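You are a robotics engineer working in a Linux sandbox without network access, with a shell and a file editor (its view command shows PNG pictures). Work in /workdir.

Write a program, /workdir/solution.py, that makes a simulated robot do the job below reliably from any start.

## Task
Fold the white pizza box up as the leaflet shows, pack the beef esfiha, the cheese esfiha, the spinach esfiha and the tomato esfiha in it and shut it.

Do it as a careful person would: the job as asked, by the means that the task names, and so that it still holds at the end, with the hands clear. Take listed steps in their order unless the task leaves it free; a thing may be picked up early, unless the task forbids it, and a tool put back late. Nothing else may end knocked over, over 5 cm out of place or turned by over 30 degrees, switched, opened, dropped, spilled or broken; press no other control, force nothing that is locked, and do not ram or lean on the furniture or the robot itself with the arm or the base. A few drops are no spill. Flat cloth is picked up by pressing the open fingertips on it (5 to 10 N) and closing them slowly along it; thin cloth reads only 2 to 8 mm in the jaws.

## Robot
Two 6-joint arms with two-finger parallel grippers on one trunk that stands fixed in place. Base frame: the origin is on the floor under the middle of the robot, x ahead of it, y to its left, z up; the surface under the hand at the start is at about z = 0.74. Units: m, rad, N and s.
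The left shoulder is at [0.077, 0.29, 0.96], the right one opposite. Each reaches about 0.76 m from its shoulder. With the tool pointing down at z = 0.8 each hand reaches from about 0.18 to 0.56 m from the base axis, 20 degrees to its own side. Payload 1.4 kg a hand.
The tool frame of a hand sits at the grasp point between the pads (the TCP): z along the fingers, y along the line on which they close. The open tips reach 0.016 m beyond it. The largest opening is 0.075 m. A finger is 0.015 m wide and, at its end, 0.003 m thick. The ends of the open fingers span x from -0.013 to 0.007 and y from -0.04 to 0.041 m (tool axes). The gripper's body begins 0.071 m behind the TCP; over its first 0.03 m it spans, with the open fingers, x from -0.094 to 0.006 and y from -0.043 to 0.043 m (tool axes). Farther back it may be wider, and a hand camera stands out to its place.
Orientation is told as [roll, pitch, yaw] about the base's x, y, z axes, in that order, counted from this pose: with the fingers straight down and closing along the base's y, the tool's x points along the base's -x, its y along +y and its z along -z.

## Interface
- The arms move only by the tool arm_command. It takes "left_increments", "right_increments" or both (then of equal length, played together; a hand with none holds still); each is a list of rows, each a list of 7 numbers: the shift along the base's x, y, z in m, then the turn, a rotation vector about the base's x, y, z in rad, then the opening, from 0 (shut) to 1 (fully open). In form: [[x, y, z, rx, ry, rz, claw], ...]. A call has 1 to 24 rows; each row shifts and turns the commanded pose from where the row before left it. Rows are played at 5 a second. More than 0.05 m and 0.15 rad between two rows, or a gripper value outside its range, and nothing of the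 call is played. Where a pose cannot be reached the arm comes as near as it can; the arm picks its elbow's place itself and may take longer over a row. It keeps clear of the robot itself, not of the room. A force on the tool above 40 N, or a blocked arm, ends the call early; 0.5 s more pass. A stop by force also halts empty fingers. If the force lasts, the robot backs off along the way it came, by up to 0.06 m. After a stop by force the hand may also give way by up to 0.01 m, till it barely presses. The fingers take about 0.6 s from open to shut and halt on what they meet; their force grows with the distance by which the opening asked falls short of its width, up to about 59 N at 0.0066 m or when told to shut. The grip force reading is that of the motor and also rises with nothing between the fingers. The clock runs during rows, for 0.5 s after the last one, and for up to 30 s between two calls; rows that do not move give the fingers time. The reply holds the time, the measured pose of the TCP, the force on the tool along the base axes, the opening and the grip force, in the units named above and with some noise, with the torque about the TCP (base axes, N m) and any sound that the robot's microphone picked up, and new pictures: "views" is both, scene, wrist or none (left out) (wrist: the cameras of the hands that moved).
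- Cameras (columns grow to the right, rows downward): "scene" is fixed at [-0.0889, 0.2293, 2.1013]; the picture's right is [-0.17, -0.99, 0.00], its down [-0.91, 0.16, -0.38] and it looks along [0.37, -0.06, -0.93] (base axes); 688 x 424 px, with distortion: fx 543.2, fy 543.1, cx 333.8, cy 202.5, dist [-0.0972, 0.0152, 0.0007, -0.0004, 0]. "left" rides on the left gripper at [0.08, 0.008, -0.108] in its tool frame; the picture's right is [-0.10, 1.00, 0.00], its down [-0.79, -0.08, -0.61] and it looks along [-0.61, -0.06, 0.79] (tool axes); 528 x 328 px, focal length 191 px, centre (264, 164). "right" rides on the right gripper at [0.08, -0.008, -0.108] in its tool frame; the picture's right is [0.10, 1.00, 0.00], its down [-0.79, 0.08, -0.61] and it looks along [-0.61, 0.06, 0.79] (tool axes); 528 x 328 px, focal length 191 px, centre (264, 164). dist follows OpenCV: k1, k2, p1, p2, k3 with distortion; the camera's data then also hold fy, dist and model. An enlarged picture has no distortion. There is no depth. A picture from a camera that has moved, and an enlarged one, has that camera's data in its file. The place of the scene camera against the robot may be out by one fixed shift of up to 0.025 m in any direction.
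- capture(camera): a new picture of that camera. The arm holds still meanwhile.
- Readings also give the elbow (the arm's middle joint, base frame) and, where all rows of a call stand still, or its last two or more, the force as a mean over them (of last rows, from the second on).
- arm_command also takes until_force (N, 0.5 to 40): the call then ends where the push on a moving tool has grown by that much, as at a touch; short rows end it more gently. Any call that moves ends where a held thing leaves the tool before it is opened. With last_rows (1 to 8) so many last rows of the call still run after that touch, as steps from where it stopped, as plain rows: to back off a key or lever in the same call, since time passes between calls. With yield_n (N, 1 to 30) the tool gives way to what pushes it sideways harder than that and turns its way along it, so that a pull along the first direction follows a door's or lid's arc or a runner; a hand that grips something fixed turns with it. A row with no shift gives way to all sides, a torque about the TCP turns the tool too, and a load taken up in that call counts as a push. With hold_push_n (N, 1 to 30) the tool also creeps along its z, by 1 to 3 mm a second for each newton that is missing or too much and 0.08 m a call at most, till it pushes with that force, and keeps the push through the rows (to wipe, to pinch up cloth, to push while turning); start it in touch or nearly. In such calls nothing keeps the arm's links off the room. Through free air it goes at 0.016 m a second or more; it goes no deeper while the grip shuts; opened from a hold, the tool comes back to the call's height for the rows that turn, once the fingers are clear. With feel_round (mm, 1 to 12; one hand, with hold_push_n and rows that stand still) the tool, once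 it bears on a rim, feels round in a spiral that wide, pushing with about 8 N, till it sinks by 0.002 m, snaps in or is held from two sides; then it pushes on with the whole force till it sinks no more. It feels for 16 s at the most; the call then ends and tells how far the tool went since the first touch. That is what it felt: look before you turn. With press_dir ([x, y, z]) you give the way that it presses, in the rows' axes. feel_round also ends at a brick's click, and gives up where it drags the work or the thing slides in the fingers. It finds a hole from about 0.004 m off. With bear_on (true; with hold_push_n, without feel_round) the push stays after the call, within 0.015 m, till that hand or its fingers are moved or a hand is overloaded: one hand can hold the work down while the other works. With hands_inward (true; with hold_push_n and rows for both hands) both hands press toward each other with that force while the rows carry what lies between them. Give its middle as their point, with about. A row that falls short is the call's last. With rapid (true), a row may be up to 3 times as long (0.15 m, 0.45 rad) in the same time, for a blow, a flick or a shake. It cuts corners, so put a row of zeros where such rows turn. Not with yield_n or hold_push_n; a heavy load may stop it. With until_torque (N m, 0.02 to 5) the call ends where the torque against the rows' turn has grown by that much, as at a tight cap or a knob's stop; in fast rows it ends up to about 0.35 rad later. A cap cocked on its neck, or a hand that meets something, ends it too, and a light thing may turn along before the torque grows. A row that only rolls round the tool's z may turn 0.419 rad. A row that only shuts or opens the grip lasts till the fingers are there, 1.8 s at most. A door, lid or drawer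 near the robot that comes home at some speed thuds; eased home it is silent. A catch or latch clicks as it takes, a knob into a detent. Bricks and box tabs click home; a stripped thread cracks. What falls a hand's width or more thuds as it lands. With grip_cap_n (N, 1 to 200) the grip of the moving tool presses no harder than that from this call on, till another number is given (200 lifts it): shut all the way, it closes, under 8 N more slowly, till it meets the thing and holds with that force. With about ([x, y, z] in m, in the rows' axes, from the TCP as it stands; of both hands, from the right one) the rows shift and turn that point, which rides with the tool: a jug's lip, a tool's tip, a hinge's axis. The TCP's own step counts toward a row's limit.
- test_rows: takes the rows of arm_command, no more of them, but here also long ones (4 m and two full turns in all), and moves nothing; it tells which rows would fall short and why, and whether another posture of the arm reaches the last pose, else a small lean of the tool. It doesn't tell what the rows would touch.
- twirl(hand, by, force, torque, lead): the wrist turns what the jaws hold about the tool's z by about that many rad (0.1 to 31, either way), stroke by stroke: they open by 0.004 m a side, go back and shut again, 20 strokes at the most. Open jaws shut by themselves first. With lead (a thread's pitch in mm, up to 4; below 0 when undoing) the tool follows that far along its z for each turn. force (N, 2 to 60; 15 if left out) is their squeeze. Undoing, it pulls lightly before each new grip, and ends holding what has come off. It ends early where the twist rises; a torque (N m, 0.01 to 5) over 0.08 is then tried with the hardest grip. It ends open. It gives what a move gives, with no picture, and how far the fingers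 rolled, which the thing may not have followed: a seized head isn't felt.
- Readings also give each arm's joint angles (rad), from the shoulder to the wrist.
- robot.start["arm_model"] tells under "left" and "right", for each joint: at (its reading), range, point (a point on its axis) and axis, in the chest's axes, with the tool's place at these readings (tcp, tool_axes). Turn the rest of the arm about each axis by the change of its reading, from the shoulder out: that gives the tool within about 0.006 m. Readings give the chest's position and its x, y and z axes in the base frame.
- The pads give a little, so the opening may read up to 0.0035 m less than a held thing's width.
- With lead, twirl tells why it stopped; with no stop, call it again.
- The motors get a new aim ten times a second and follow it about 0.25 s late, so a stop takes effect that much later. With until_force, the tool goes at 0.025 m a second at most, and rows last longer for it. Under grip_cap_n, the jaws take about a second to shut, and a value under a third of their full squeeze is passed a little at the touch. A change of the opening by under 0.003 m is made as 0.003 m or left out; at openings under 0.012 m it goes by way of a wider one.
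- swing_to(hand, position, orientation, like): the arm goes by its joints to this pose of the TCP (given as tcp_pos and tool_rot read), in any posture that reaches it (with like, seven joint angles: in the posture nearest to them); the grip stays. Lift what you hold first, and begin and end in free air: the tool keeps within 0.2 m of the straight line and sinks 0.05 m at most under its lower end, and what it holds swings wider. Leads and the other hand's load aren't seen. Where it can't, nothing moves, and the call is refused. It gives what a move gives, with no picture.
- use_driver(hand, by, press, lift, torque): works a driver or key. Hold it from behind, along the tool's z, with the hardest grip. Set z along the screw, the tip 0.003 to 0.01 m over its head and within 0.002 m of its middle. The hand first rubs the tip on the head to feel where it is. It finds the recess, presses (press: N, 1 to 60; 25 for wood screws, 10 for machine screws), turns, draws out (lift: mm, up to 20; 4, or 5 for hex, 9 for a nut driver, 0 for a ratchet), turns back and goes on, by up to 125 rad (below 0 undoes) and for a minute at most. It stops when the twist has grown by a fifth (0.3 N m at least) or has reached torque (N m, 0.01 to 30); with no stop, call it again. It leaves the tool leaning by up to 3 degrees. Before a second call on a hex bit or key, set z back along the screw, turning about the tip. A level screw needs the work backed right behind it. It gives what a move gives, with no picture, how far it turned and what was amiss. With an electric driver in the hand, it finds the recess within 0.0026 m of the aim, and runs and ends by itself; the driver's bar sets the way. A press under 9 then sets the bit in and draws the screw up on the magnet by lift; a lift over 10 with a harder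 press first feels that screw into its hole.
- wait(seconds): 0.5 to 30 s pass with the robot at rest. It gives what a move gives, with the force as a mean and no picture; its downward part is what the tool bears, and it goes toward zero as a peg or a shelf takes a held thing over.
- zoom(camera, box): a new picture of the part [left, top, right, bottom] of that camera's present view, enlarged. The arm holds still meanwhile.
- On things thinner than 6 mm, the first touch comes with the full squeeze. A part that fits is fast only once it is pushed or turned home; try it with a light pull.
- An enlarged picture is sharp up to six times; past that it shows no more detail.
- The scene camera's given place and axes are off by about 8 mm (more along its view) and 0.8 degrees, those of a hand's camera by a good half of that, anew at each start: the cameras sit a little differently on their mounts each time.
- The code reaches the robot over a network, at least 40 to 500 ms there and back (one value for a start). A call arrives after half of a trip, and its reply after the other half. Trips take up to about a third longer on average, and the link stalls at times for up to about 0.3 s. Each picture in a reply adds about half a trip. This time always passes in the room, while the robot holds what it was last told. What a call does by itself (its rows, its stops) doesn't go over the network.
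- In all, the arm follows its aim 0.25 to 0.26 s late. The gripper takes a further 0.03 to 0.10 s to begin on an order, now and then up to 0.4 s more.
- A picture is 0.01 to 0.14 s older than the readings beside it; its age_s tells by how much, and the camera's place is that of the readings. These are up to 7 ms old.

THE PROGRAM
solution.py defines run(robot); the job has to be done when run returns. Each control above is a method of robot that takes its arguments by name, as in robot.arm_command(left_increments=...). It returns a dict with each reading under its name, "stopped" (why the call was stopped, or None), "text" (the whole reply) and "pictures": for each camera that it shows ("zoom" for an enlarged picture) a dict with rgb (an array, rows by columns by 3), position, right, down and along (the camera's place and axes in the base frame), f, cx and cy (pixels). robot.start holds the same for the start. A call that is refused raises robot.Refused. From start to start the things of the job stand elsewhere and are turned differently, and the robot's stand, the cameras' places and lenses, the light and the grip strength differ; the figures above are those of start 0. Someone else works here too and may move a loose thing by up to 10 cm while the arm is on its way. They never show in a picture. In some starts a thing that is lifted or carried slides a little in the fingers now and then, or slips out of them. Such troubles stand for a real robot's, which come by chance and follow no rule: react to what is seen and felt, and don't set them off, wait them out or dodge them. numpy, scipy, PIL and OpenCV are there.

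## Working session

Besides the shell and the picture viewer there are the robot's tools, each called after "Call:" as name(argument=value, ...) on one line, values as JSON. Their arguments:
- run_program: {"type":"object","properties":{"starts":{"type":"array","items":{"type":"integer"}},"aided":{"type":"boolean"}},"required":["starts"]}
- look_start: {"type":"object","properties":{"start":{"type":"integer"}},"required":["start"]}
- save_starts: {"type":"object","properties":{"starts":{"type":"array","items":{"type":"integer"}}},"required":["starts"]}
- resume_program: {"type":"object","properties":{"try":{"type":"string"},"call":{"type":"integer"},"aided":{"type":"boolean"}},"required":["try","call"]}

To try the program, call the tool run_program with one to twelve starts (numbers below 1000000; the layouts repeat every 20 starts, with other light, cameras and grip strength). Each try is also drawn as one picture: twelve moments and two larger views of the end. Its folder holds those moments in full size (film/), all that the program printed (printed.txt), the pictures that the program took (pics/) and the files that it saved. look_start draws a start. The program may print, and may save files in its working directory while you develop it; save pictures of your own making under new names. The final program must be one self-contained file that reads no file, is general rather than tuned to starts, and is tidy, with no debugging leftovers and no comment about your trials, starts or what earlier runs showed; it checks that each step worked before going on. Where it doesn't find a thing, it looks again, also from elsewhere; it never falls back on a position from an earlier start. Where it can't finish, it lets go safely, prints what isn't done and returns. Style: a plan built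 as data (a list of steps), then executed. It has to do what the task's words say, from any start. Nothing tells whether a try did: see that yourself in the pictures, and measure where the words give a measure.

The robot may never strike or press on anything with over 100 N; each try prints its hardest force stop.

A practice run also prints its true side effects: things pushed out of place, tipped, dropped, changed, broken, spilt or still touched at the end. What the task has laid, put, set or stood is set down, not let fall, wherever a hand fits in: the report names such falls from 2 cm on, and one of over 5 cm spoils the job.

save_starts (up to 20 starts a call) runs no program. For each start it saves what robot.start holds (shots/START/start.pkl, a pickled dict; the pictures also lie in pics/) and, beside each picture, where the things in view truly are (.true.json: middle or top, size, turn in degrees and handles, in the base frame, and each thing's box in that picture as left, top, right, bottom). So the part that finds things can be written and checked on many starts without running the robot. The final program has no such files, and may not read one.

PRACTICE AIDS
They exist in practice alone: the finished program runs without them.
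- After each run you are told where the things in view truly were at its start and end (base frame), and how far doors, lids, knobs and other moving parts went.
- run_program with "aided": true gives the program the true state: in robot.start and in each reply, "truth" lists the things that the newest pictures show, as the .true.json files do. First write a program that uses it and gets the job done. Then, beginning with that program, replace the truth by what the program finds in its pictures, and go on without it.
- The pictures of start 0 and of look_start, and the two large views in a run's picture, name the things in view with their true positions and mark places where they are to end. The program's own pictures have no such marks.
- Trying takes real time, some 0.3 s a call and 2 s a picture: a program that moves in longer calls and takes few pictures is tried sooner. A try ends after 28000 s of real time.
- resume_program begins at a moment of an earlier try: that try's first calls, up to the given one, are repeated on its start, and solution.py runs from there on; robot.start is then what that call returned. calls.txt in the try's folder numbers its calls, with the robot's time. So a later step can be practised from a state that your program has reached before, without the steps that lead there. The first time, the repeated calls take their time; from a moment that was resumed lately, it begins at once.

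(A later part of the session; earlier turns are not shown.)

```bash
cd /workdir; cp solution.py dev/final_089.py; ls runs | tail -15; ls runs/089_start205 | head -20; wc -l solution.py
```

```text
088_start105
088_start106
088_start72
089_start200
089_start201
089_start202
089_start203
089_start204
089_start205
089_start206
089_start207
089_start208
089_start209
089_start210
089_start211
calls.txt
film
film.png
pics
printed.txt
solution.py
1939 solution.py
```

View /workdir/runs/089_start205/film.png

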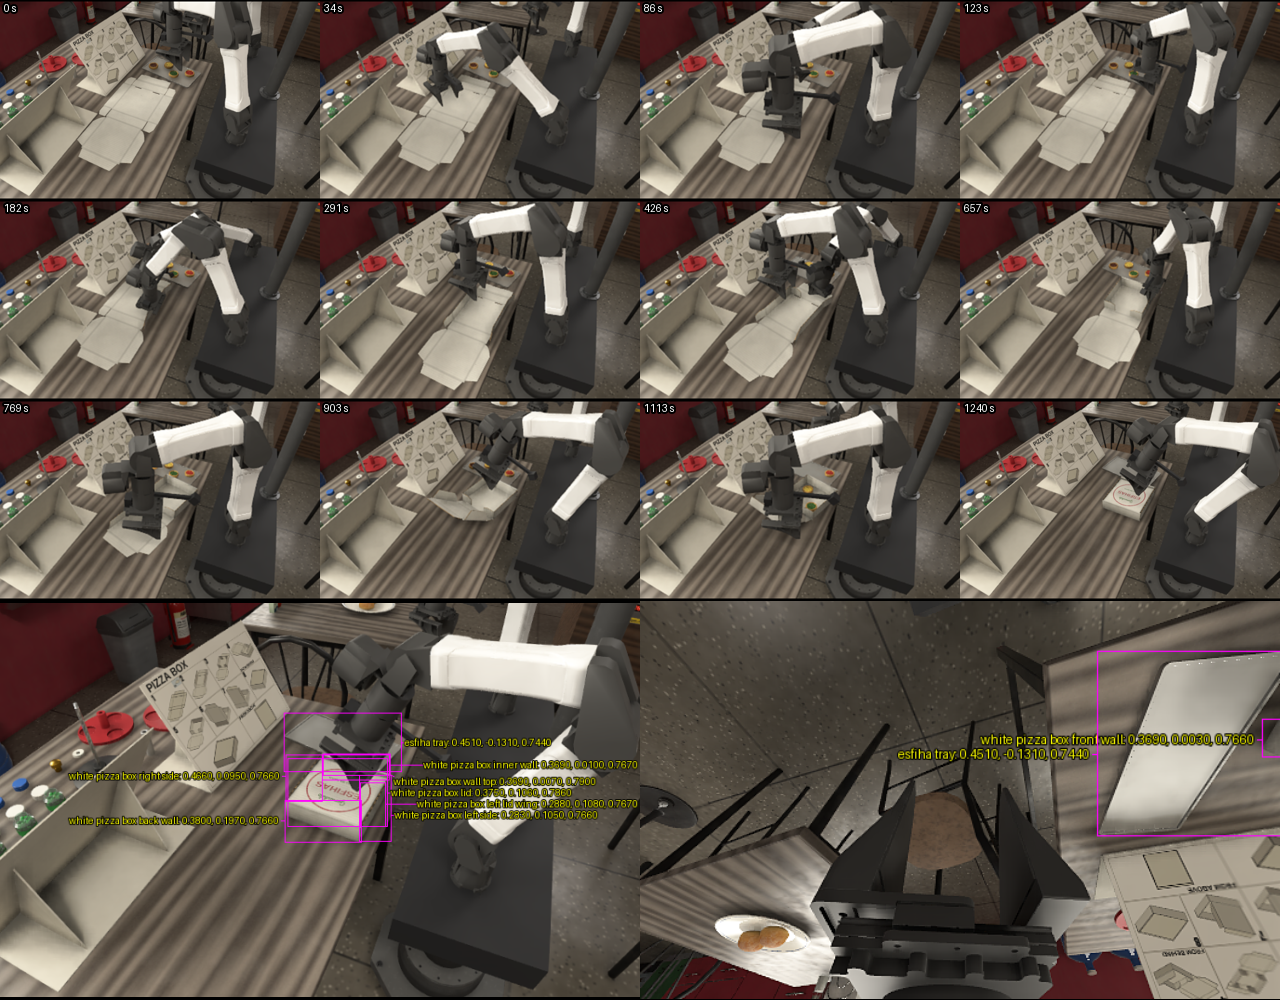

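```bash
cd /workdir; ls runs/089_start205/film; wc -l runs/089_start205/calls.txt; head -5 runs/089_start205/calls.txt | cut -c1-250; grep -n -i "force\|stop" runs/089_start205/calls.txt | cut -c1-200 | head -20; cat runs/089_start205/printed.txt | head
```

```text
00_0s.png
01_34s.png
02_86s.png
03_123s.png
04_182s.png
05_291s.png
06_426s.png
07_657s.png
08_769s.png
09_903s.png
10_1113s.png
11_1240s.png
665 runs/089_start205/calls.txt
1 5.1 s arm_command
2 7.5 s arm_command
3 8.6 s wait
4 8.7 s capture
5 9.6 s zoom
The box is folded, packed and shut.
```

Call:
run_program(starts=[212,213,214,215,216,217,218,219,220,221,222,223], aided=false)

```text
start 212: the program ran to its end; ended at 1374 s after 605 calls; force stops 0; side effects: none; picture: runs/090_start212/film.png
truly, at the start (base frame, m): white pizza box middle [0.468, 0.239, 0.741], turned 16.0 degrees; beef esfiha middle [0.407, -0.183, 0.752], turned -84.0 degrees; white pizza box inside top [0.467, 0.24, 0.743], turned 16.0 degrees; cheese esfiha middle [0.468, -0.12, 0.752], turned -14.0 degrees; spinach esfiha middle [0.542, -0.169, 0.752], turned 56.0 degrees; tomato esfiha middle [0.604, -0.106, 0.752], turned 126.0 degrees; esfiha tray middle [0.505, -0.145, 0.744], turned -84.0 degrees; white pizza box left side middle [0.356, 0.207, 0.741], turned to 0.0 degrees (shut 90.0, open 0.0); white pizza box left front ear middle [0.39, 0.09, 0.741], turned to -0.0 degrees (shut 90.0, open 0.0); white pizza box left back ear middle [0.324, 0.323, 0.741], turned to 0.0 degrees (shut 90.0, open 0.0); white pizza box front wall middle [0.501, 0.122, 0.741], turned to -0.0 degrees (shut 90.0, open 0.0); white pizza box wall top middle [0.508, 0.096, 0.741], turned to -0.0 degrees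 (shut 90.0, open 0.0); white pizza box inner wall middle [0.515, 0.07, 0.741], turned to 0.0 degrees (shut 90.0, open 0.0); white pizza box back wall middle [0.435, 0.355, 0.741], turned to -0.0 degrees (shut 90.0, open 0.0); white pizza box left lid wing middle [0.301, 0.441, 0.741], turned to 0.0 degrees (shut 90.0, open 0.0); white pizza box right side middle [0.579, 0.27, 0.741], turned to 0.0 degrees (shut 90.0, open 0.0)
truly, at the end (base frame, m): white pizza box middle [0.376, 0.062, 0.741], turned -7.0 degrees; white pizza box inside top [0.376, 0.063, 0.743], turned -7.0 degrees; white pizza box left lid wing middle [0.29, 0.075, 0.767], turned to 89.3 degrees (shut 90.0, open 0.0); white pizza box back wall middle [0.387, 0.158, 0.766], turned to 88.9 degrees (shut 90.0, open 0.0); white pizza box left side middle [0.285, 0.072, 0.766], turned to 89.5 degrees (shut 90.0, open 0.0); white pizza box lid middle [0.377, 0.067, 0.786], turned to 93.1 degrees (shut 90.0, open 0.0); white pizza box right back ear middle [0.451, 0.146, 0.766], turned to 91.5 degrees (shut 90.0, open 0.0); white pizza box wall top middle [0.365, -0.031, 0.79], turned to 81.1 degrees (shut 90.0, open 0.0); white pizza box right lid wing middle [0.461, 0.055, 0.767], turned to 95.2 degrees (shut 90.0, open 0.0); white pizza box inner wall middle [0.366, -0.028, 0.767], turned to 97.9 degrees (shut 90.0, open 0.0); white pizza box right side middle [0.467, 0.051, 0.766], turned to 89.5 degrees (shut 90.0, open 0.0); white pizza box front wall middle [0.365, -0.035, 0.766], turned to 89.5 degrees (shut 90.0, open 0.0); white pizza box right front ear middle [0.427, -0.038, 0.766], turned to 89.6 degrees (shut 90.0, open 0.0); esfiha tray middle [0.505, -0.145, 0.744], turned -84.0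 degrees
truly, parts that move: white pizza box left side turns from 90 (shut) to 0 (open) degrees: 0 at the start, 0 to 147.3 on the way, 89.5 at the end; white pizza box left front ear turns from 90 (shut) to 0 (open) degrees: -0 at the start, -30.2 to 157.4 on the way, 89.6 at the end; white pizza box left back ear turns from 90 (shut) to 0 (open) degrees: 0 at the start, -30.1 to 162.9 on the way, 91.5 at the end; white pizza box front wall turns from 90 (shut) to 0 (open) degrees: -0 at the start, -1.1 to 90.6 on the way, 89.5 at the end; white pizza box wall top turns from 90 (shut) to 0 (open) degrees: -0 at the start, -0.3 to 97.6 on the way, 81.1 at the end; white pizza box inner wall turns from 90 (shut) to 0 (open) degrees: 0 at the start, 0 to 108.4 on the way, 97.9 at the end; white pizza box back wall turns from 90 (shut) to 0 (open) degrees: -0 at the start, -1.7 to 90.5 on the way, 88.9 at the end; white pizza box left lid wing turns from 90 (shut) to 0 (open) degrees: 0 at the start, 0 to 159.9 on the way, 89.3 at the end
While trying to raise the near side wall: no clear way for the hands.
The box is folded, packed and shut.

start 213: the program ran to its end; ended at 1464 s after 647 calls; force stops 0; side effects: none; picture: runs/090_start213/film.png
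truly, at the start (base frame, m): white pizza box middle [0.343, 0.181, 0.741], turned 19.0 degrees; beef esfiha middle [0.271, -0.254, 0.752], turned -74.0 degrees; white pizza box inside top [0.343, 0.183, 0.743], turned 19.0 degrees; cheese esfiha middle [0.32, -0.181, 0.752], turned -4.0 degrees; spinach esfiha middle [0.401, -0.215, 0.752], turned 66.0 degrees; tomato esfiha middle [0.451, -0.143, 0.752], turned 136.0 degrees; white pizza box left front ear middle [0.273, 0.028, 0.741], turned to -0.0 degrees (shut 90.0, open 0.0); esfiha tray middle [0.361, -0.198, 0.744], turned -74.0 degrees; white pizza box left side middle [0.234, 0.144, 0.741], turned to 0.0 degrees (shut 90.0, open 0.0); white pizza box front wall middle [0.382, 0.067, 0.741], turned to -0.0 degrees (shut 90.0, open 0.0); white pizza box wall top middle [0.391, 0.041, 0.741], turned to -0.0 degrees (shut 90.0, open 0.0); white pizza box inner wall middle [0.4, 0.016, 0.741], turned to 0.0 degrees (shut 90.0, open 0.0); white pizza box left back ear middle [0.195, 0.258, 0.741], turned to 0.0 degrees (shut 90.0, open 0.0); white pizza box back wall middle [0.304, 0.296, 0.741], turned to -0.0 degrees (shut 90.0, open 0.0); white pizza box right front ear middle [0.492, 0.103, 0.741], turned to -0.0 degrees (shut 90.0, open 0.0); white pizza box right side middle [0.453, 0.219, 0.741], turned to 0.0 degrees (shut 90.0, open 0.0)
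truly, at the end (base frame, m): white pizza box middle [0.355, 0.105, 0.741], turned 0.0 degrees; white pizza box inside top [0.355, 0.107, 0.743], turned 0.0 degrees; white pizza box left lid wing middle [0.268, 0.108, 0.767], turned to 87.8 degrees (shut 90.0, open 0.0); white pizza box back wall middle [0.355, 0.203, 0.766], turned to 88.7 degrees (shut 90.0, open 0.0); white pizza box left side middle [0.264, 0.105, 0.766], turned to 89.5 degrees (shut 90.0, open 0.0); white pizza box lid middle [0.355, 0.111, 0.786], turned to 93.3 degrees (shut 90.0, open 0.0); white pizza box right back ear middle [0.419, 0.198, 0.766], turned to 91.2 degrees (shut 90.0, open 0.0); white pizza box wall top middle [0.356, 0.012, 0.79], turned to 79.5 degrees (shut 90.0, open 0.0); white pizza box right lid wing middle [0.441, 0.109, 0.767], turned to 93.6 degrees (shut 90.0, open 0.0); white pizza box inner wall middle [0.356, 0.016, 0.767], turned to 99.5 degrees (shut 90.0, open 0.0); white pizza box right side middle [0.447, 0.106, 0.766], turned to 89.5 degrees (shut 90.0, open 0.0); white pizza box front wall middle [0.356, 0.009, 0.766], turned to 89.5 degrees (shut 90.0, open 0.0); esfiha tray middle [0.361, -0.198, 0.744], turned -74.0 degrees; white pizza box right front ear middle [0.418, 0.012, 0.766], turned to 89.6 degrees (shut 90.0, open 0.0)
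truly, parts that move: white pizza box left front ear turns from 90 (shut) to 0 (open) degrees: -0 at the start, -28 to 147.5 on the way, 89.6 at the end; white pizza box left side turns from 90 (shut) to 0 (open) degrees: 0 at the start, 0 to 146.8 on the way, 89.5 at the end; white pizza box front wall turns from 90 (shut) to 0 (open) degrees: -0 at the start, -1.7 to 90.6 on the way, 89.5 at the end; white pizza box wall top turns from 90 (shut) to 0 (open) degrees: -0 at the start, -0.3 to 97.4 on the way, 79.5 at the end; white pizza box inner wall turns from 90 (shut) to 0 (open) degrees: 0 at the start, -0.1 to 109.5 on the way, 99.5 at the end; white pizza box left back ear turns from 90 (shut) to 0 (open) degrees: 0 at the start, -20.6 to 163 on the way, 89.5 at the end; white pizza box back wall turns from 90 (shut) to 0 (open) degrees: -0 at the start, -2.3 to 90.5 on the way, 88.7 at the end; white pizza box right front ear turns from 90 (shut) to 0 (open) degrees: -0 at the start, -28 to 154.4 on the way, 89.6 at the end
The box is folded, packed and shut.

start 214: the program ran to its end; ended at 1385 s after 694 calls; force stops 0; side effects: none; picture: runs/090_start214/film.png
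truly, at the start (base frame, m): white pizza box middle [0.42, 0.145, 0.741], turned -15.0 degrees; beef esfiha middle [0.377, -0.262, 0.752], turned -71.0 degrees; white pizza box inside top [0.421, 0.147, 0.743], turned -15.0 degrees; cheese esfiha middle [0.423, -0.187, 0.752], turned -1.0 degrees; spinach esfiha middle [0.506, -0.217, 0.752], turned 69.0 degrees; tomato esfiha middle [0.552, -0.142, 0.752], turned 139.0 degrees; white pizza box left front ear middle [0.276, 0.058, 0.741], turned to -0.0 degrees (shut 90.0, open 0.0); white pizza box front wall middle [0.388, 0.029, 0.741], turned to -0.0 degrees (shut 90.0, open 0.0); white pizza box left side middle [0.309, 0.176, 0.741], turned to 0.0 degrees (shut 90.0, open 0.0); esfiha tray middle [0.465, -0.202, 0.744], turned -71.0 degrees; white pizza box wall top middle [0.381, 0.003, 0.741], turned to -0.0 degrees (shut 90.0, open 0.0); white pizza box inner wall middle [0.374, -0.023, 0.741], turned to 0.0 degrees (shut 90.0, open 0.0); white pizza box right front ear middle [0.499, -0.003, 0.741], turned to -0.0 degrees (shut 90.0, open 0.0); white pizza box left back ear middle [0.341, 0.292, 0.741], turned to 0.0 degrees (shut 90.0, open 0.0); white pizza box right side middle [0.532, 0.115, 0.741], turned to 0.0 degrees (shut 90.0, open 0.0); white pizza box back wall middle [0.452, 0.262, 0.741], turned to -0.0 degrees (shut 90.0, open 0.0)
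truly, at the end (base frame, m): white pizza box middle [0.371, 0.06, 0.741], turned -10.0 degrees; white pizza box inside top [0.372, 0.062, 0.743], turned -10.0 degrees; white pizza box left lid wing middle [0.287, 0.079, 0.767], turned to 90.3 degrees (shut 90.0, open 0.0); white pizza box left side middle [0.281, 0.076, 0.766], turned to 89.5 degrees (shut 90.0, open 0.0); white pizza box back wall middle [0.388, 0.156, 0.766], turned to 88.4 degrees (shut 90.0, open 0.0); white pizza box lid middle [0.373, 0.067, 0.786], turned to 93.6 degrees (shut 90.0, open 0.0); white pizza box right back ear middle [0.451, 0.141, 0.766], turned to 90.8 degrees (shut 90.0, open 0.0); white pizza box wall top middle [0.355, -0.032, 0.79], turned to 79.7 degrees (shut 90.0, open 0.0); white pizza box left front ear middle [0.294, -0.021, 0.766], turned to 89.6 degrees (shut 90.0, open 0.0); white pizza box right lid wing middle [0.457, 0.049, 0.767], turned to 93.9 degrees (shut 90.0, open 0.0); white pizza box lid flap middle [0.357, -0.024, 0.763], turned to 86.3 degrees (shut 90.0, open 0.0); white pizza box inner wall middle [0.356, -0.028, 0.767], turned to 99.3 degrees (shut 90.0, open 0.0); white pizza box right side middle [0.462, 0.045, 0.766], turned to 89.5 degrees (shut 90.0, open 0.0); white pizza box front wall middle [0.355, -0.035, 0.766], turned to 89.5 degrees (shut 90.0, open 0.0); white pizza box right front ear middle [0.417, -0.042, 0.766], turned to 89.6 degrees (shut 90.0, open 0.0); esfiha tray middle [0.465, -0.202, 0.744], turned -71.0 degrees
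truly, parts that move: white pizza box left front ear turns from 90 (shut) to 0 (open) degrees: -0 at the start, -26.1 to 159.5 on the way, 89.6 at the end; white pizza box front wall turns from 90 (shut) to 0 (open) degrees: -0 at the start, -0.9 to 90.7 on the way, 89.5 at the end; white pizza box left side turns from 90 (shut) to 0 (open) degrees: 0 at the start, 0 to 145.5 on the way, 89.5 at the end; white pizza box wall top turns from 90 (shut) to 0 (open) degrees: -0 at the start, -0.7 to 97.2 on the way, 79.7 at the end; white pizza box inner wall turns from 90 (shut) to 0 (open) degrees: 0 at the start, -0.1 to 109.9 on the way, 99.3 at the end; white pizza box right front ear turns from 90 (shut) to 0 (open) degrees: -0 at the start, -25.9 to 152.2 on the way, 89.6 at the end; white pizza box left back ear turns from 90 (shut) to 0 (open) degrees: 0 at the start, -26.1 to 163.6 on the way, 90.8 at the end; white pizza box right side turns from 90 (shut) to 0 (open) degrees: 0 at the start, 0 to 145.5 on the way, 89.5 at the end
While trying to fold in the near wing: the edge slipped off the finger.
While trying to fold in the near wing: the edge slipped off the finger.
The box is folded, packed and shut.

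start 215: the program ran to its end; ended at 1208 s after 615 calls; force stops 0; side effects: none; picture: runs/090_start215/film.png
truly, at the start (base frame, m): white pizza box middle [0.414, 0.112, 0.741], turned -13.0 degrees; beef esfiha middle [0.56, -0.2, 0.752], turned 91.0 degrees; white pizza box inside top [0.415, 0.114, 0.743], turned -13.0 degrees; cheese esfiha middle [0.492, -0.257, 0.752], turned 161.0 degrees; spinach esfiha middle [0.424, -0.201, 0.752], turned -129.0 degrees; tomato esfiha middle [0.356, -0.258, 0.752], turned -59.0 degrees; white pizza box left side middle [0.302, 0.138, 0.741], turned to 0.0 degrees (shut 90.0, open 0.0); white pizza box left front ear middle [0.274, 0.019, 0.741], turned to -0.0 degrees (shut 90.0, open 0.0); white pizza box front wall middle [0.387, -0.005, 0.741], turned to -0.0 degrees (shut 90.0, open 0.0); white pizza box wall top middle [0.381, -0.032, 0.741], turned to -0.0 degrees (shut 90.0, open 0.0); esfiha tray middle [0.458, -0.229, 0.744], turned 91.0 degrees; white pizza box inner wall middle [0.375, -0.058, 0.741], turned to 0.0 degrees (shut 90.0, open 0.0); white pizza box left back ear middle [0.329, 0.255, 0.741], turned to 0.0 degrees (shut 90.0, open 0.0); white pizza box back wall middle [0.441, 0.23, 0.741], turned to -0.0 degrees (shut 90.0, open 0.0); white pizza box right side middle [0.527, 0.087, 0.741], turned to 0.0 degrees (shut 90.0, open 0.0); white pizza box right front ear middle [0.5, -0.033, 0.741], turned to -0.0 degrees (shut 90.0, open 0.0)
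truly, at the end (base frame, m): white pizza box middle [0.371, 0.059, 0.741], turned -7.0 degrees; white pizza box inside top [0.372, 0.061, 0.743], turned -7.0 degrees; white pizza box left lid wing middle [0.285, 0.074, 0.767], turned to 89.1 degrees (shut 90.0, open 0.0); white pizza box back wall middle [0.383, 0.156, 0.766], turned to 88.5 degrees (shut 90.0, open 0.0); white pizza box left side middle [0.28, 0.071, 0.766], turned to 89.5 degrees (shut 90.0, open 0.0); white pizza box lid middle [0.372, 0.065, 0.786], turned to 93.5 degrees (shut 90.0, open 0.0); white pizza box right back ear middle [0.447, 0.144, 0.766], turned to 90.4 degrees (shut 90.0, open 0.0); white pizza box wall top middle [0.36, -0.033, 0.79], turned to 80.6 degrees (shut 90.0, open 0.0); white pizza box right lid wing middle [0.458, 0.052, 0.767], turned to 90.7 degrees (shut 90.0, open 0.0); white pizza box lid flap middle [0.361, -0.026, 0.763], turned to 86.5 degrees (shut 90.0, open 0.0); white pizza box inner wall middle [0.36, -0.03, 0.767], turned to 98.5 degrees (shut 90.0, open 0.0); white pizza box right side middle [0.462, 0.048, 0.766], turned to 89.5 degrees (shut 90.0, open 0.0); white pizza box front wall middle [0.36, -0.037, 0.766], turned to 89.5 degrees (shut 90.0, open 0.0); white pizza box right front ear middle [0.422, -0.041, 0.766], turned to 89.6 degrees (shut 90.0, open 0.0); esfiha tray middle [0.458, -0.229, 0.744], turned 91.0 degrees
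truly, parts that move: white pizza box left side turns from 90 (shut) to 0 (open) degrees: 0 at the start, 0 to 146.7 on the way, 89.5 at the end; white pizza box left front ear turns from 90 (shut) to 0 (open) degrees: -0 at the start, -27.9 to 158.7 on the way, 89.6 at the end; white pizza box front wall turns from 90 (shut) to 0 (open) degrees: -0 at the start, -2.7 to 90.8 on the way, 89.5 at the end; white pizza box wall top turns from 90 (shut) to 0 (open) degrees: -0 at the start, -0.5 to 97.3 on the way, 80.6 at the end; white pizza box inner wall turns from 90 (shut) to 0 (open) degrees: 0 at the start, -0.1 to 108.7 on the way, 98.5 at the end; white pizza box left back ear turns from 90 (shut) to 0 (open) degrees: 0 at the start, -27.9 to 163 on the way, 89.5 at the end; white pizza box back wall turns from 90 (shut) to 0 (open) degrees: -0 at the start, -2.2 to 90.5 on the way, 88.5 at the end; white pizza box right side turns from 90 (shut) to 0 (open) degrees: 0 at the start, 0 to 145.3 on the way, 89.5 at the end
The box is folded, packed and shut.

start 216: the program ran to its end; ended at 1378 s after 636 calls; force stops 0; side effects: none; picture: runs/090_start216/film.png
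truly, at the start (base frame, m): white pizza box middle [0.456, 0.131, 0.741], turned 23.0 degrees; beef esfiha middle [0.613, -0.131, 0.752], turned 93.0 degrees; white pizza box inside top [0.456, 0.133, 0.743], turned 23.0 degrees; cheese esfiha middle [0.548, -0.19, 0.752], turned 163.0 degrees; spinach esfiha middle [0.477, -0.138, 0.752], turned -127.0 degrees; tomato esfiha middle [0.412, -0.197, 0.752], turned -57.0 degrees; white pizza box left side middle [0.349, 0.087, 0.741], turned to 0.0 degrees (shut 90.0, open 0.0); white pizza box left back ear middle [0.303, 0.198, 0.741], turned to 0.0 degrees (shut 90.0, open 0.0); white pizza box left front ear middle [0.397, -0.026, 0.741], turned to -0.0 degrees (shut 90.0, open 0.0); white pizza box back wall middle [0.41, 0.243, 0.741], turned to -0.0 degrees (shut 90.0, open 0.0); esfiha tray middle [0.512, -0.164, 0.744], turned 93.0 degrees; white pizza box left lid wing middle [0.266, 0.311, 0.741], turned to 0.0 degrees (shut 90.0, open 0.0); white pizza box inner wall middle [0.524, -0.03, 0.741], turned to 0.0 degrees (shut 90.0, open 0.0); white pizza box lid middle [0.365, 0.349, 0.741], turned to -0.0 degrees (shut 90.0, open 0.0); white pizza box front wall middle [0.503, 0.02, 0.741], turned to -0.0 degrees (shut 90.0, open 0.0); white pizza box wall top middle [0.513, -0.005, 0.741], turned to -0.0 degrees (shut 90.0, open 0.0)
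truly, at the end (base frame, m): white pizza box middle [0.365, 0.1, 0.741], turned 0.0 degrees; white pizza box inside top [0.365, 0.101, 0.743], turned 0.0 degrees; white pizza box back wall middle [0.366, 0.197, 0.766], turned to 88.4 degrees (shut 90.0, open 0.0); white pizza box left lid wing middle [0.278, 0.104, 0.767], turned to 91.3 degrees (shut 90.0, open 0.0); white pizza box left side middle [0.273, 0.1, 0.766], turned to 89.5 degrees (shut 90.0, open 0.0); white pizza box lid middle [0.365, 0.106, 0.786], turned to 93.6 degrees (shut 90.0, open 0.0); white pizza box right back ear middle [0.43, 0.192, 0.766], turned to 90.7 degrees (shut 90.0, open 0.0); white pizza box wall top middle [0.365, 0.006, 0.79], turned to 79.9 degrees (shut 90.0, open 0.0); white pizza box right side middle [0.457, 0.099, 0.766], turned to 89.5 degrees (shut 90.0, open 0.0); white pizza box inner wall middle [0.365, 0.01, 0.767], turned to 99.1 degrees (shut 90.0, open 0.0); white pizza box front wall middle [0.365, 0.003, 0.766], turned to 89.5 degrees (shut 90.0, open 0.0); white pizza box right front ear middle [0.427, 0.006, 0.766], turned to 89.6 degrees (shut 90.0, open 0.0); esfiha tray middle [0.512, -0.164, 0.744], turned 93.0 degrees
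truly, parts that move: white pizza box left side turns from 90 (shut) to 0 (open) degrees: 0 at the start, 0 to 144.2 on the way, 89.5 at the end; white pizza box left back ear turns from 90 (shut) to 0 (open) degrees: 0 at the start, -22.3 to 163.4 on the way, 89.5 at the end; white pizza box left front ear turns from 90 (shut) to 0 (open) degrees: -0 at the start, -22.3 to 161.6 on the way, 89.6 at the end; white pizza box back wall turns from 90 (shut) to 0 (open) degrees: -0 at the start, -0.3 to 90.5 on the way, 88.4 at the end; white pizza box left lid wing turns from 90 (shut) to 0 (open) degrees: 0 at the start, 0 to 162.8 on the way, 91.3 at the end; white pizza box inner wall turns from 90 (shut) to 0 (open) degrees: 0 at the start, -0.1 to 108.1 on the way, 99.1 at the end; white pizza box lid turns from 90 (shut) to 0 (open) degrees: -0 at the start, -0.1 to 93.6 on the way, 93.6 at the end; white pizza box front wall turns from 90 (shut) to 0 (open) degrees: -0 at the start, -0.4 to 90.9 on the way, 89.5 at the end
The box is folded, packed and shut.

start 217: the program ran to its end; ended at 1225 s after 634 calls; force stops 0; side effects: none; picture: runs/090_start217/film.png
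truly, at the start (base frame, m): white pizza box middle [0.381, 0.153, 0.741], turned 14.0 degrees; beef esfiha middle [0.253, -0.211, 0.752], turned -97.0 degrees; white pizza box inside top [0.381, 0.155, 0.743], turned 14.0 degrees; cheese esfiha middle [0.327, -0.163, 0.752], turned -27.0 degrees; spinach esfiha middle [0.388, -0.227, 0.752], turned 43.0 degrees; tomato esfiha middle [0.462, -0.179, 0.752], turned 113.0 degrees; white pizza box left side middle [0.269, 0.125, 0.741], turned to 0.0 degrees (shut 90.0, open 0.0); white pizza box left front ear middle [0.299, 0.006, 0.741], turned to -0.0 degrees (shut 90.0, open 0.0); white pizza box front wall middle [0.41, 0.036, 0.741], turned to -0.0 degrees (shut 90.0, open 0.0); esfiha tray middle [0.358, -0.195, 0.744], turned -97.0 degrees; white pizza box wall top middle [0.417, 0.009, 0.741], turned to -0.0 degrees (shut 90.0, open 0.0); white pizza box left back ear middle [0.24, 0.242, 0.741], turned to 0.0 degrees (shut 90.0, open 0.0); white pizza box back wall middle [0.352, 0.27, 0.741], turned to -0.0 degrees (shut 90.0, open 0.0); white pizza box inner wall middle [0.424, -0.017, 0.741], turned to 0.0 degrees (shut 90.0, open 0.0); white pizza box right side middle [0.494, 0.181, 0.741], turned to 0.0 degrees (shut 90.0, open 0.0); white pizza box right front ear middle [0.523, 0.062, 0.741], turned to -0.0 degrees (shut 90.0, open 0.0)
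truly, at the end (base frame, m): white pizza box middle [0.352, 0.045, 0.741], turned -2.0 degrees; white pizza box back wall middle [0.356, 0.141, 0.766], turned to 89.7 degrees (shut 90.0, open 0.0); white pizza box left lid wing middle [0.264, 0.051, 0.768], turned to 87.8 degrees (shut 90.0, open 0.0); white pizza box left side middle [0.26, 0.049, 0.766], turned to 89.4 degrees (shut 90.0, open 0.0); white pizza box lid middle [0.352, 0.05, 0.787], turned to 92.1 degrees (shut 90.0, open 0.0); white pizza box right back ear middle [0.42, 0.134, 0.766], turned to 91.8 degrees (shut 90.0, open 0.0); white pizza box wall top middle [0.348, -0.049, 0.79], turned to 80.4 degrees (shut 90.0, open 0.0); white pizza box right lid wing middle [0.437, 0.044, 0.768], turned to 94.3 degrees (shut 90.0, open 0.0); white pizza box right side middle [0.443, 0.041, 0.766], turned to 89.4 degrees (shut 90.0, open 0.0); white pizza box inner wall middle [0.348, -0.045, 0.767], turned to 98.7 degrees (shut 90.0, open 0.0); esfiha tray middle [0.358, -0.195, 0.744], turned -97.0 degrees; white pizza box front wall middle [0.347, -0.052, 0.766], turned to 89.5 degrees (shut 90.0, open 0.0); white pizza box right front ear middle [0.41, -0.051, 0.766], turned to 89.6 degrees (shut 90.0, open 0.0)
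truly, parts that move: white pizza box left side turns from 90 (shut) to 0 (open) degrees: 0 at the start, 0 to 146.8 on the way, 89.4 at the end; white pizza box left front ear turns from 90 (shut) to 0 (open) degrees: -0 at the start, -27.9 to 157.5 on the way, 89.6 at the end; white pizza box front wall turns from 90 (shut) to 0 (open) degrees: -0 at the start, -0.1 to 90.6 on the way, 89.5 at the end; white pizza box wall top turns from 90 (shut) to 0 (open) degrees: -0 at the start, -0.3 to 97.4 on the way, 80.4 at the end; white pizza box left back ear turns from 90 (shut) to 0 (open) degrees: 0 at the start, -27.9 to 163.2 on the way, 91.7 at the end; white pizza box back wall turns from 90 (shut) to 0 (open) degrees: -0 at the start, -0.2 to 90.5 on the way, 89.7 at the end; white pizza box inner wall turns from 90 (shut) to 0 (open) degrees: 0 at the start, 0 to 111.1 on the way, 98.7 at the end; white pizza box right side turns from 90 (shut) to 0 (open) degrees: 0 at the start, 0 to 146.1 on the way, 89.4 at the end
While trying to fold in the far front ear: no clear way for the hands.
The box is folded, packed and shut.

start 218: the program ran to its end; ended at 1163 s after 603 calls; force stops 0; side effects: none; picture: runs/090_start218/film.png
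truly, at the start (base frame, m): white pizza box middle [0.421, 0.049, 0.741], turned -6.0 degrees; beef esfiha middle [0.299, -0.26, 0.752], turned -102.0 degrees; white pizza box inside top [0.421, 0.05, 0.743], turned -6.0 degrees; cheese esfiha middle [0.377, -0.219, 0.752], turned -32.0 degrees; spinach esfiha middle [0.433, -0.288, 0.752], turned 38.0 degrees; tomato esfiha middle [0.511, -0.247, 0.752], turned 108.0 degrees; white pizza box left side middle [0.306, 0.061, 0.741], turned to 0.0 degrees (shut 90.0, open 0.0); white pizza box left front ear middle [0.294, -0.061, 0.741], turned to -0.0 degrees (shut 90.0, open 0.0); white pizza box front wall middle [0.409, -0.071, 0.741], turned to -0.0 degrees (shut 90.0, open 0.0); white pizza box wall top middle [0.406, -0.099, 0.741], turned to -0.0 degrees (shut 90.0, open 0.0); white pizza box left back ear middle [0.318, 0.18, 0.741], turned to 0.0 degrees (shut 90.0, open 0.0); white pizza box inner wall middle [0.403, -0.125, 0.741], turned to 0.0 degrees (shut 90.0, open 0.0); white pizza box back wall middle [0.433, 0.169, 0.741], turned to -0.0 degrees (shut 90.0, open 0.0); esfiha tray middle [0.405, -0.253, 0.744], turned -102.0 degrees; white pizza box right side middle [0.536, 0.037, 0.741], turned to 0.0 degrees (shut 90.0, open 0.0); white pizza box right front ear middle [0.523, -0.085, 0.741], turned to -0.0 degrees (shut 90.0, open 0.0)
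truly, at the end (base frame, m): white pizza box middle [0.362, 0.058, 0.741], turned -8.0 degrees; white pizza box inside top [0.363, 0.06, 0.743], turned -8.0 degrees; white pizza box left lid wing middle [0.276, 0.074, 0.767], turned to 87.8 degrees (shut 90.0, open 0.0); white pizza box back wall middle [0.376, 0.154, 0.766], turned to 89.4 degrees (shut 90.0, open 0.0); white pizza box left side middle [0.272, 0.071, 0.766], turned to 89.5 degrees (shut 90.0, open 0.0); white pizza box lid middle [0.363, 0.064, 0.786], turned to 92.7 degrees (shut 90.0, open 0.0); white pizza box right back ear middle [0.44, 0.14, 0.766], turned to 92.2 degrees (shut 90.0, open 0.0); white pizza box wall top middle [0.349, -0.034, 0.79], turned to 79.6 degrees (shut 90.0, open 0.0); white pizza box inner wall middle [0.349, -0.031, 0.767], turned to 99.4 degrees (shut 90.0, open 0.0); white pizza box right side middle [0.453, 0.045, 0.766], turned to 89.5 degrees (shut 90.0, open 0.0); white pizza box front wall middle [0.348, -0.038, 0.766], turned to 89.5 degrees (shut 90.0, open 0.0); esfiha tray middle [0.405, -0.253, 0.744], turned -102.0 degrees; white pizza box right front ear middle [0.41, -0.043, 0.766], turned to 89.6 degrees (shut 90.0, open 0.0)
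truly, parts that move: white pizza box left side turns from 90 (shut) to 0 (open) degrees: 0 at the start, 0 to 147.1 on the way, 89.5 at the end; white pizza box left front ear turns from 90 (shut) to 0 (open) degrees: -0 at the start, -29.6 to 157.9 on the way, 89.6 at the end; white pizza box front wall turns from 90 (shut) to 0 (open) degrees: -0 at the start, -2.6 to 90.7 on the way, 89.5 at the end; white pizza box wall top turns from 90 (shut) to 0 (open) degrees: -0 at the start, -0.5 to 97.3 on the way, 79.6 at the end; white pizza box left back ear turns from 90 (shut) to 0 (open) degrees: 0 at the start, -29.5 to 163 on the way, 91.8 at the end; white pizza box inner wall turns from 90 (shut) to 0 (open) degrees: 0 at the start, 0 to 110.8 on the way, 99.4 at the end; white pizza box back wall turns from 90 (shut) to 0 (open) degrees: -0 at the start, -0.8 to 90.5 on the way, 89.4 at the end; white pizza box right side turns from 90 (shut) to 0 (open) degrees: 0 at the start, 0 to 146.1 on the way, 89.5 at the end
The box is folded, packed and shut.

start 219: the program ran to its end; ended at 1266 s after 660 calls; force stops 0; side effects: none; picture: runs/090_start219/film.png
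truly, at the start (base frame, m): white pizza box middle [0.479, 0.188, 0.741], turned -5.0 degrees; beef esfiha middle [0.362, -0.235, 0.752], turned -87.0 degrees; white pizza box inside top [0.479, 0.19, 0.743], turned -5.0 degrees; cheese esfiha middle [0.427, -0.175, 0.752], turned -17.0 degrees; spinach esfiha middle [0.497, -0.228, 0.752], turned 53.0 degrees; tomato esfiha middle [0.563, -0.169, 0.752], turned 123.0 degrees; white pizza box left front ear middle [0.352, 0.077, 0.741], turned to -0.0 degrees (shut 90.0, open 0.0); white pizza box left side middle [0.364, 0.199, 0.741], turned to 0.0 degrees (shut 90.0, open 0.0); white pizza box wall top middle [0.465, 0.041, 0.741], turned to -0.0 degrees (shut 90.0, open 0.0); white pizza box front wall middle [0.467, 0.068, 0.741], turned to -0.0 degrees (shut 90.0, open 0.0); white pizza box inner wall middle [0.462, 0.014, 0.741], turned to 0.0 degrees (shut 90.0, open 0.0); white pizza box left back ear middle [0.375, 0.319, 0.741], turned to 0.0 degrees (shut 90.0, open 0.0); white pizza box right front ear middle [0.582, 0.055, 0.741], turned to -0.0 degrees (shut 90.0, open 0.0); white pizza box back wall middle [0.49, 0.309, 0.741], turned to -0.0 degrees (shut 90.0, open 0.0); esfiha tray middle [0.462, -0.202, 0.744], turned -87.0 degrees; white pizza box right side middle [0.594, 0.177, 0.741], turned to 0.0 degrees (shut 90.0, open 0.0)
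truly, at the end (base frame, m): white pizza box middle [0.374, 0.054, 0.741], turned -10.0 degrees; white pizza box inside top [0.375, 0.055, 0.743], turned -10.0 degrees; white pizza box left back ear middle [0.327, 0.157, 0.766], turned to 89.6 degrees (shut 90.0, open 0.0); white pizza box left lid wing middle [0.289, 0.073, 0.769], turned to 89.0 degrees (shut 90.0, open 0.0); white pizza box left side middle [0.284, 0.07, 0.766], turned to 89.5 degrees (shut 90.0, open 0.0); white pizza box lid middle [0.376, 0.06, 0.788], turned to 93.4 degrees (shut 90.0, open 0.0); white pizza box back wall middle [0.392, 0.15, 0.766], turned to 87.6 degrees (shut 90.0, open 0.0); white pizza box right back ear middle [0.454, 0.134, 0.766], turned to 90.8 degrees (shut 90.0, open 0.0); white pizza box wall top middle [0.358, -0.038, 0.79], turned to 80.1 degrees (shut 90.0, open 0.0); white pizza box right lid wing middle [0.46, 0.042, 0.769], turned to 92.2 degrees (shut 90.0, open 0.0); white pizza box inner wall middle [0.359, -0.035, 0.767], turned to 98.9 degrees (shut 90.0, open 0.0); white pizza box right side middle [0.465, 0.037, 0.766], turned to 89.5 degrees (shut 90.0, open 0.0); white pizza box front wall middle [0.357, -0.042, 0.766], turned to 89.5 degrees (shut 90.0, open 0.0); white pizza box right front ear middle [0.419, -0.049, 0.766], turned to 89.6 degrees (shut 90.0, open 0.0); esfiha tray middle [0.462, -0.202, 0.744], turned -87.0 degrees
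truly, parts that move: white pizza box left front ear turns from 90 (shut) to 0 (open) degrees: -0 at the start, -26.7 to 157.4 on the way, 89.6 at the end; white pizza box left side turns from 90 (shut) to 0 (open) degrees: 0 at the start, 0 to 145.8 on the way, 89.5 at the end; white pizza box wall top turns from 90 (shut) to 0 (open) degrees: -0 at the start, -0.3 to 97.4 on the way, 80.1 at the end; white pizza box front wall turns from 90 (shut) to 0 (open) degrees: -0 at the start, -1.8 to 90.7 on the way, 89.5 at the end; white pizza box inner wall turns from 90 (shut) to 0 (open) degrees: 0 at the start, 0 to 109.2 on the way, 98.9 at the end; white pizza box left back ear turns from 90 (shut) to 0 (open) degrees: 0 at the start, -26.7 to 163.5 on the way, 89.6 at the end; white pizza box right front ear turns from 90 (shut) to 0 (open) degrees: -0 at the start, -27 to 143.7 on the way, 89.6 at the end; white pizza box back wall turns from 90 (shut) to 0 (open) degrees: -0 at the start, -2.1 to 90.5 on the way, 87.6 at the end
The box is folded, packed and shut.

start 220: the program ran to its end; ended at 1155 s after 621 calls; force stops 0; side effects: none; picture: runs/090_start220/film.png
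truly, at the start (base frame, m): white pizza box middle [0.376, 0.246, 0.741], turned 3.0 degrees; beef esfiha middle [0.319, -0.226, 0.752], turned -78.0 degrees; white pizza box inside top [0.376, 0.248, 0.743], turned 3.0 degrees; cheese esfiha middle [0.374, -0.156, 0.752], turned -8.0 degrees; spinach esfiha middle [0.452, -0.197, 0.752], turned 62.0 degrees; tomato esfiha middle [0.506, -0.127, 0.752], turned 132.0 degrees; esfiha tray middle [0.413, -0.177, 0.744], turned -78.0 degrees; white pizza box left front ear middle [0.266, 0.119, 0.741], turned to -0.0 degrees (shut 90.0, open 0.0); white pizza box wall top middle [0.382, 0.098, 0.741], turned to -0.0 degrees (shut 90.0, open 0.0); white pizza box front wall middle [0.381, 0.126, 0.741], turned to -0.0 degrees (shut 90.0, open 0.0); white pizza box inner wall middle [0.384, 0.071, 0.741], turned to 0.0 degrees (shut 90.0, open 0.0); white pizza box left side middle [0.26, 0.241, 0.741], turned to 0.0 degrees (shut 90.0, open 0.0); white pizza box right front ear middle [0.497, 0.129, 0.741], turned to -0.0 degrees (shut 90.0, open 0.0); white pizza box right side middle [0.491, 0.251, 0.741], turned to 0.0 degrees (shut 90.0, open 0.0); white pizza box left back ear middle [0.255, 0.361, 0.741], turned to 0.0 degrees (shut 90.0, open 0.0); white pizza box back wall middle [0.37, 0.367, 0.741], turned to -0.0 degrees (shut 90.0, open 0.0)
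truly, at the end (base frame, m): white pizza box middle [0.375, 0.057, 0.741], turned -9.0 degrees; white pizza box inside top [0.375, 0.059, 0.743], turned -9.0 degrees; white pizza box left lid wing middle [0.289, 0.074, 0.767], turned to 89.5 degrees (shut 90.0, open 0.0); white pizza box left side middle [0.284, 0.071, 0.766], turned to 89.5 degrees (shut 90.0, open 0.0); white pizza box back wall middle [0.389, 0.153, 0.766], turned to 88.7 degrees (shut 90.0, open 0.0); white pizza box lid middle [0.376, 0.063, 0.786], turned to 93.4 degrees (shut 90.0, open 0.0); white pizza box right back ear middle [0.453, 0.139, 0.766], turned to 91.1 degrees (shut 90.0, open 0.0); white pizza box wall top middle [0.361, -0.035, 0.79], turned to 80.3 degrees (shut 90.0, open 0.0); white pizza box right lid wing middle [0.46, 0.048, 0.767], turned to 92.5 degrees (shut 90.0, open 0.0); white pizza box inner wall middle [0.361, -0.032, 0.767], turned to 98.8 degrees (shut 90.0, open 0.0); white pizza box right side middle [0.465, 0.043, 0.766], turned to 89.5 degrees (shut 90.0, open 0.0); white pizza box front wall middle [0.36, -0.039, 0.766], turned to 89.5 degrees (shut 90.0, open 0.0); white pizza box right front ear middle [0.422, -0.045, 0.766], turned to 89.6 degrees (shut 90.0, open 0.0); esfiha tray middle [0.413, -0.177, 0.744], turned -78.0 degrees
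truly, parts that move: white pizza box left front ear turns from 90 (shut) to 0 (open) degrees: -0 at the start, -29.6 to 161.3 on the way, 89.6 at the end; white pizza box wall top turns from 90 (shut) to 0 (open) degrees: -0 at the start, -0.3 to 97.2 on the way, 80.3 at the end; white pizza box front wall turns from 90 (shut) to 0 (open) degrees: -0 at the start, -2.2 to 90.6 on the way, 89.5 at the end; white pizza box inner wall turns from 90 (shut) to 0 (open) degrees: 0 at the start, 0 to 109.6 on the way, 98.8 at the end; white pizza box left side turns from 90 (shut) to 0 (open) degrees: 0 at the start, 0 to 147.1 on the way, 89.5 at the end; white pizza box right front ear turns from 90 (shut) to 0 (open) degrees: -0 at the start, -27.9 to 151.6 on the way, 89.6 at the end; white pizza box right side turns from 90 (shut) to 0 (open) degrees: 0 at the start, 0 to 146.6 on the way, 89.5 at the end; white pizza box left back ear turns from 90 (shut) to 0 (open) degrees: 0 at the start, -29.6 to 164.3 on the way, 89.7 at the end
The box is folded, packed and shut.

start 221: the program ran to its end; ended at 1466 s after 685 calls; force stops 1, the hardest at 40 N; side effects: none; picture: runs/090_start221/film.png
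truly, at the start (base frame, m): white pizza box middle [0.283, 0.127, 0.741], turned 0.0 degrees; beef esfiha middle [0.278, -0.182, 0.752], turned -150.0 degrees; white pizza box inside top [0.283, 0.129, 0.743], turned 0.0 degrees; cheese esfiha middle [0.36, -0.213, 0.752], turned -80.0 degrees; spinach esfiha middle [0.345, -0.3, 0.752], turned -10.0 degrees; tomato esfiha middle [0.427, -0.331, 0.752], turned 60.0 degrees; white pizza box front wall middle [0.283, 0.007, 0.741], turned to -0.0 degrees (shut 90.0, open 0.0); white pizza box wall top middle [0.282, -0.021, 0.741], turned to -0.0 degrees (shut 90.0, open 0.0); white pizza box inner wall middle [0.282, -0.048, 0.741], turned to 0.0 degrees (shut 90.0, open 0.0); esfiha tray middle [0.352, -0.257, 0.744], turned -150.0 degrees; white pizza box left front ear middle [0.167, 0.005, 0.741], turned to -0.0 degrees (shut 90.0, open 0.0); white pizza box right front ear middle [0.398, 0.004, 0.741], turned to -0.0 degrees (shut 90.0, open 0.0); white pizza box left side middle [0.167, 0.128, 0.741], turned to 0.0 degrees (shut 90.0, open 0.0); white pizza box right side middle [0.399, 0.127, 0.741], turned to 0.0 degrees (shut 90.0, open 0.0); white pizza box back wall middle [0.284, 0.248, 0.741], turned to -0.0 degrees (shut 90.0, open 0.0); white pizza box left back ear middle [0.168, 0.248, 0.741], turned to 0.0 degrees (shut 90.0, open 0.0)
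truly, at the end (base frame, m): white pizza box middle [0.392, 0.042, 0.741], turned 4.0 degrees; white pizza box inside top [0.392, 0.044, 0.743], turned 4.0 degrees; white pizza box left back ear middle [0.32, 0.13, 0.766], turned to 89.6 degrees (shut 90.0, open 0.0); white pizza box back wall middle [0.385, 0.139, 0.766], turned to 89.0 degrees (shut 90.0, open 0.0); white pizza box left lid wing middle [0.305, 0.039, 0.767], turned to 89.2 degrees (shut 90.0, open 0.0); white pizza box left side middle [0.301, 0.035, 0.766], turned to 89.4 degrees (shut 90.0, open 0.0); white pizza box lid middle [0.392, 0.048, 0.786], turned to 93.0 degrees (shut 90.0, open 0.0); esfiha tray middle [0.352, -0.257, 0.744], turned -150.0 degrees; white pizza box wall top middle [0.399, -0.051, 0.79], turned to 80.4 degrees (shut 90.0, open 0.0); white pizza box right side middle [0.484, 0.049, 0.766], turned to 89.5 degrees (shut 90.0, open 0.0); white pizza box lid flap middle [0.399, -0.043, 0.764], turned to 87.1 degrees (shut 90.0, open 0.0); white pizza box inner wall middle [0.399, -0.047, 0.767], turned to 98.7 degrees (shut 90.0, open 0.0); white pizza box front wall middle [0.399, -0.055, 0.766], turned to 89.5 degrees (shut 90.0, open 0.0); white pizza box right front ear middle [0.461, -0.046, 0.766], turned to 89.6 degrees (shut 90.0, open 0.0)
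truly, parts that move: white pizza box front wall turns from 90 (shut) to 0 (open) degrees: -0 at the start, -0.4 to 90.6 on the way, 89.5 at the end; white pizza box wall top turns from 90 (shut) to 0 (open) degrees: -0 at the start, -0.3 to 97.4 on the way, 80.4 at the end; white pizza box inner wall turns from 90 (shut) to 0 (open) degrees: 0 at the start, -0.1 to 108.3 on the way, 98.7 at the end; white pizza box left front ear turns from 90 (shut) to 0 (open) degrees: -0 at the start, -28.2 to 157.2 on the way, 89.6 at the end; white pizza box right front ear turns from 90 (shut) to 0 (open) degrees: -0 at the start, -41.2 to 150.6 on the way, 89.6 at the end; white pizza box left side turns from 90 (shut) to 0 (open) degrees: 0 at the start, 0 to 146.8 on the way, 89.4 at the end; white pizza box right side turns from 90 (shut) to 0 (open) degrees: 0 at the start, 0 to 150 on the way, 89.5 at the end; white pizza box back wall turns from 90 (shut) to 0 (open) degrees: -0 at the start, -1.6 to 90.5 on the way, 89 at the end
While trying to raise the near side wall: stopped in row 1 (right hand): the force on the tool passed its limit at 40 N (the readings are from after the stop); the commanded pose is now the measured one.
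The box is folded, packed and shut.

start 222: the program ran to its end; ended at 1343 s after 654 calls; force stops 0; side effects: none; picture: runs/090_start222/film.png
truly, at the start (base frame, m): white pizza box middle [0.276, 0.16, 0.741], turned 9.0 degrees; beef esfiha middle [0.431, -0.145, 0.752], turned 109.0 degrees; white pizza box inside top [0.276, 0.161, 0.743], turned 9.0 degrees; cheese esfiha middle [0.385, -0.22, 0.752], turned 179.0 degrees; spinach esfiha middle [0.302, -0.19, 0.752], turned -111.0 degrees; tomato esfiha middle [0.256, -0.265, 0.752], turned -41.0 degrees; white pizza box wall top middle [0.3, 0.014, 0.741], turned to -0.0 degrees (shut 90.0, open 0.0); white pizza box front wall middle [0.296, 0.041, 0.741], turned to -0.0 degrees (shut 90.0, open 0.0); esfiha tray middle [0.344, -0.205, 0.744], turned 109.0 degrees; white pizza box inner wall middle [0.305, -0.013, 0.741], turned to 0.0 degrees (shut 90.0, open 0.0); white pizza box left front ear middle [0.182, 0.02, 0.741], turned to -0.0 degrees (shut 90.0, open 0.0); white pizza box right front ear middle [0.41, 0.058, 0.741], turned to -0.0 degrees (shut 90.0, open 0.0); white pizza box left side middle [0.162, 0.141, 0.741], turned to 0.0 degrees (shut 90.0, open 0.0); white pizza box right side middle [0.39, 0.179, 0.741], turned to 0.0 degrees (shut 90.0, open 0.0); white pizza box back wall middle [0.256, 0.279, 0.741], turned to -0.0 degrees (shut 90.0, open 0.0); white pizza box right back ear middle [0.37, 0.297, 0.741], turned to 0.0 degrees (shut 90.0, open 0.0)
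truly, at the end (base frame, m): white pizza box middle [0.356, 0.062, 0.741], turned -8.0 degrees; white pizza box inside top [0.357, 0.064, 0.743], turned -8.0 degrees; white pizza box left back ear middle [0.305, 0.163, 0.766], turned to 91.4 degrees (shut 90.0, open 0.0); white pizza box back wall middle [0.37, 0.159, 0.766], turned to 88.0 degrees (shut 90.0, open 0.0); white pizza box left lid wing middle [0.27, 0.078, 0.767], turned to 88.5 degrees (shut 90.0, open 0.0); white pizza box left side middle [0.266, 0.075, 0.766], turned to 89.6 degrees (shut 90.0, open 0.0); white pizza box lid middle [0.357, 0.069, 0.786], turned to 94.0 degrees (shut 90.0, open 0.0); white pizza box right back ear middle [0.433, 0.145, 0.766], turned to 91.7 degrees (shut 90.0, open 0.0); white pizza box wall top middle [0.343, -0.031, 0.79], turned to 82.2 degrees (shut 90.0, open 0.0); white pizza box right side middle [0.447, 0.049, 0.766], turned to 89.6 degrees (shut 90.0, open 0.0); white pizza box inner wall middle [0.344, -0.027, 0.767], turned to 96.8 degrees (shut 90.0, open 0.0); white pizza box front wall middle [0.343, -0.034, 0.766], turned to 89.5 degrees (shut 90.0, open 0.0); esfiha tray middle [0.343, -0.205, 0.744], turned 109.0 degrees; white pizza box right front ear middle [0.405, -0.039, 0.766], turned to 89.6 degrees (shut 90.0, open 0.0)
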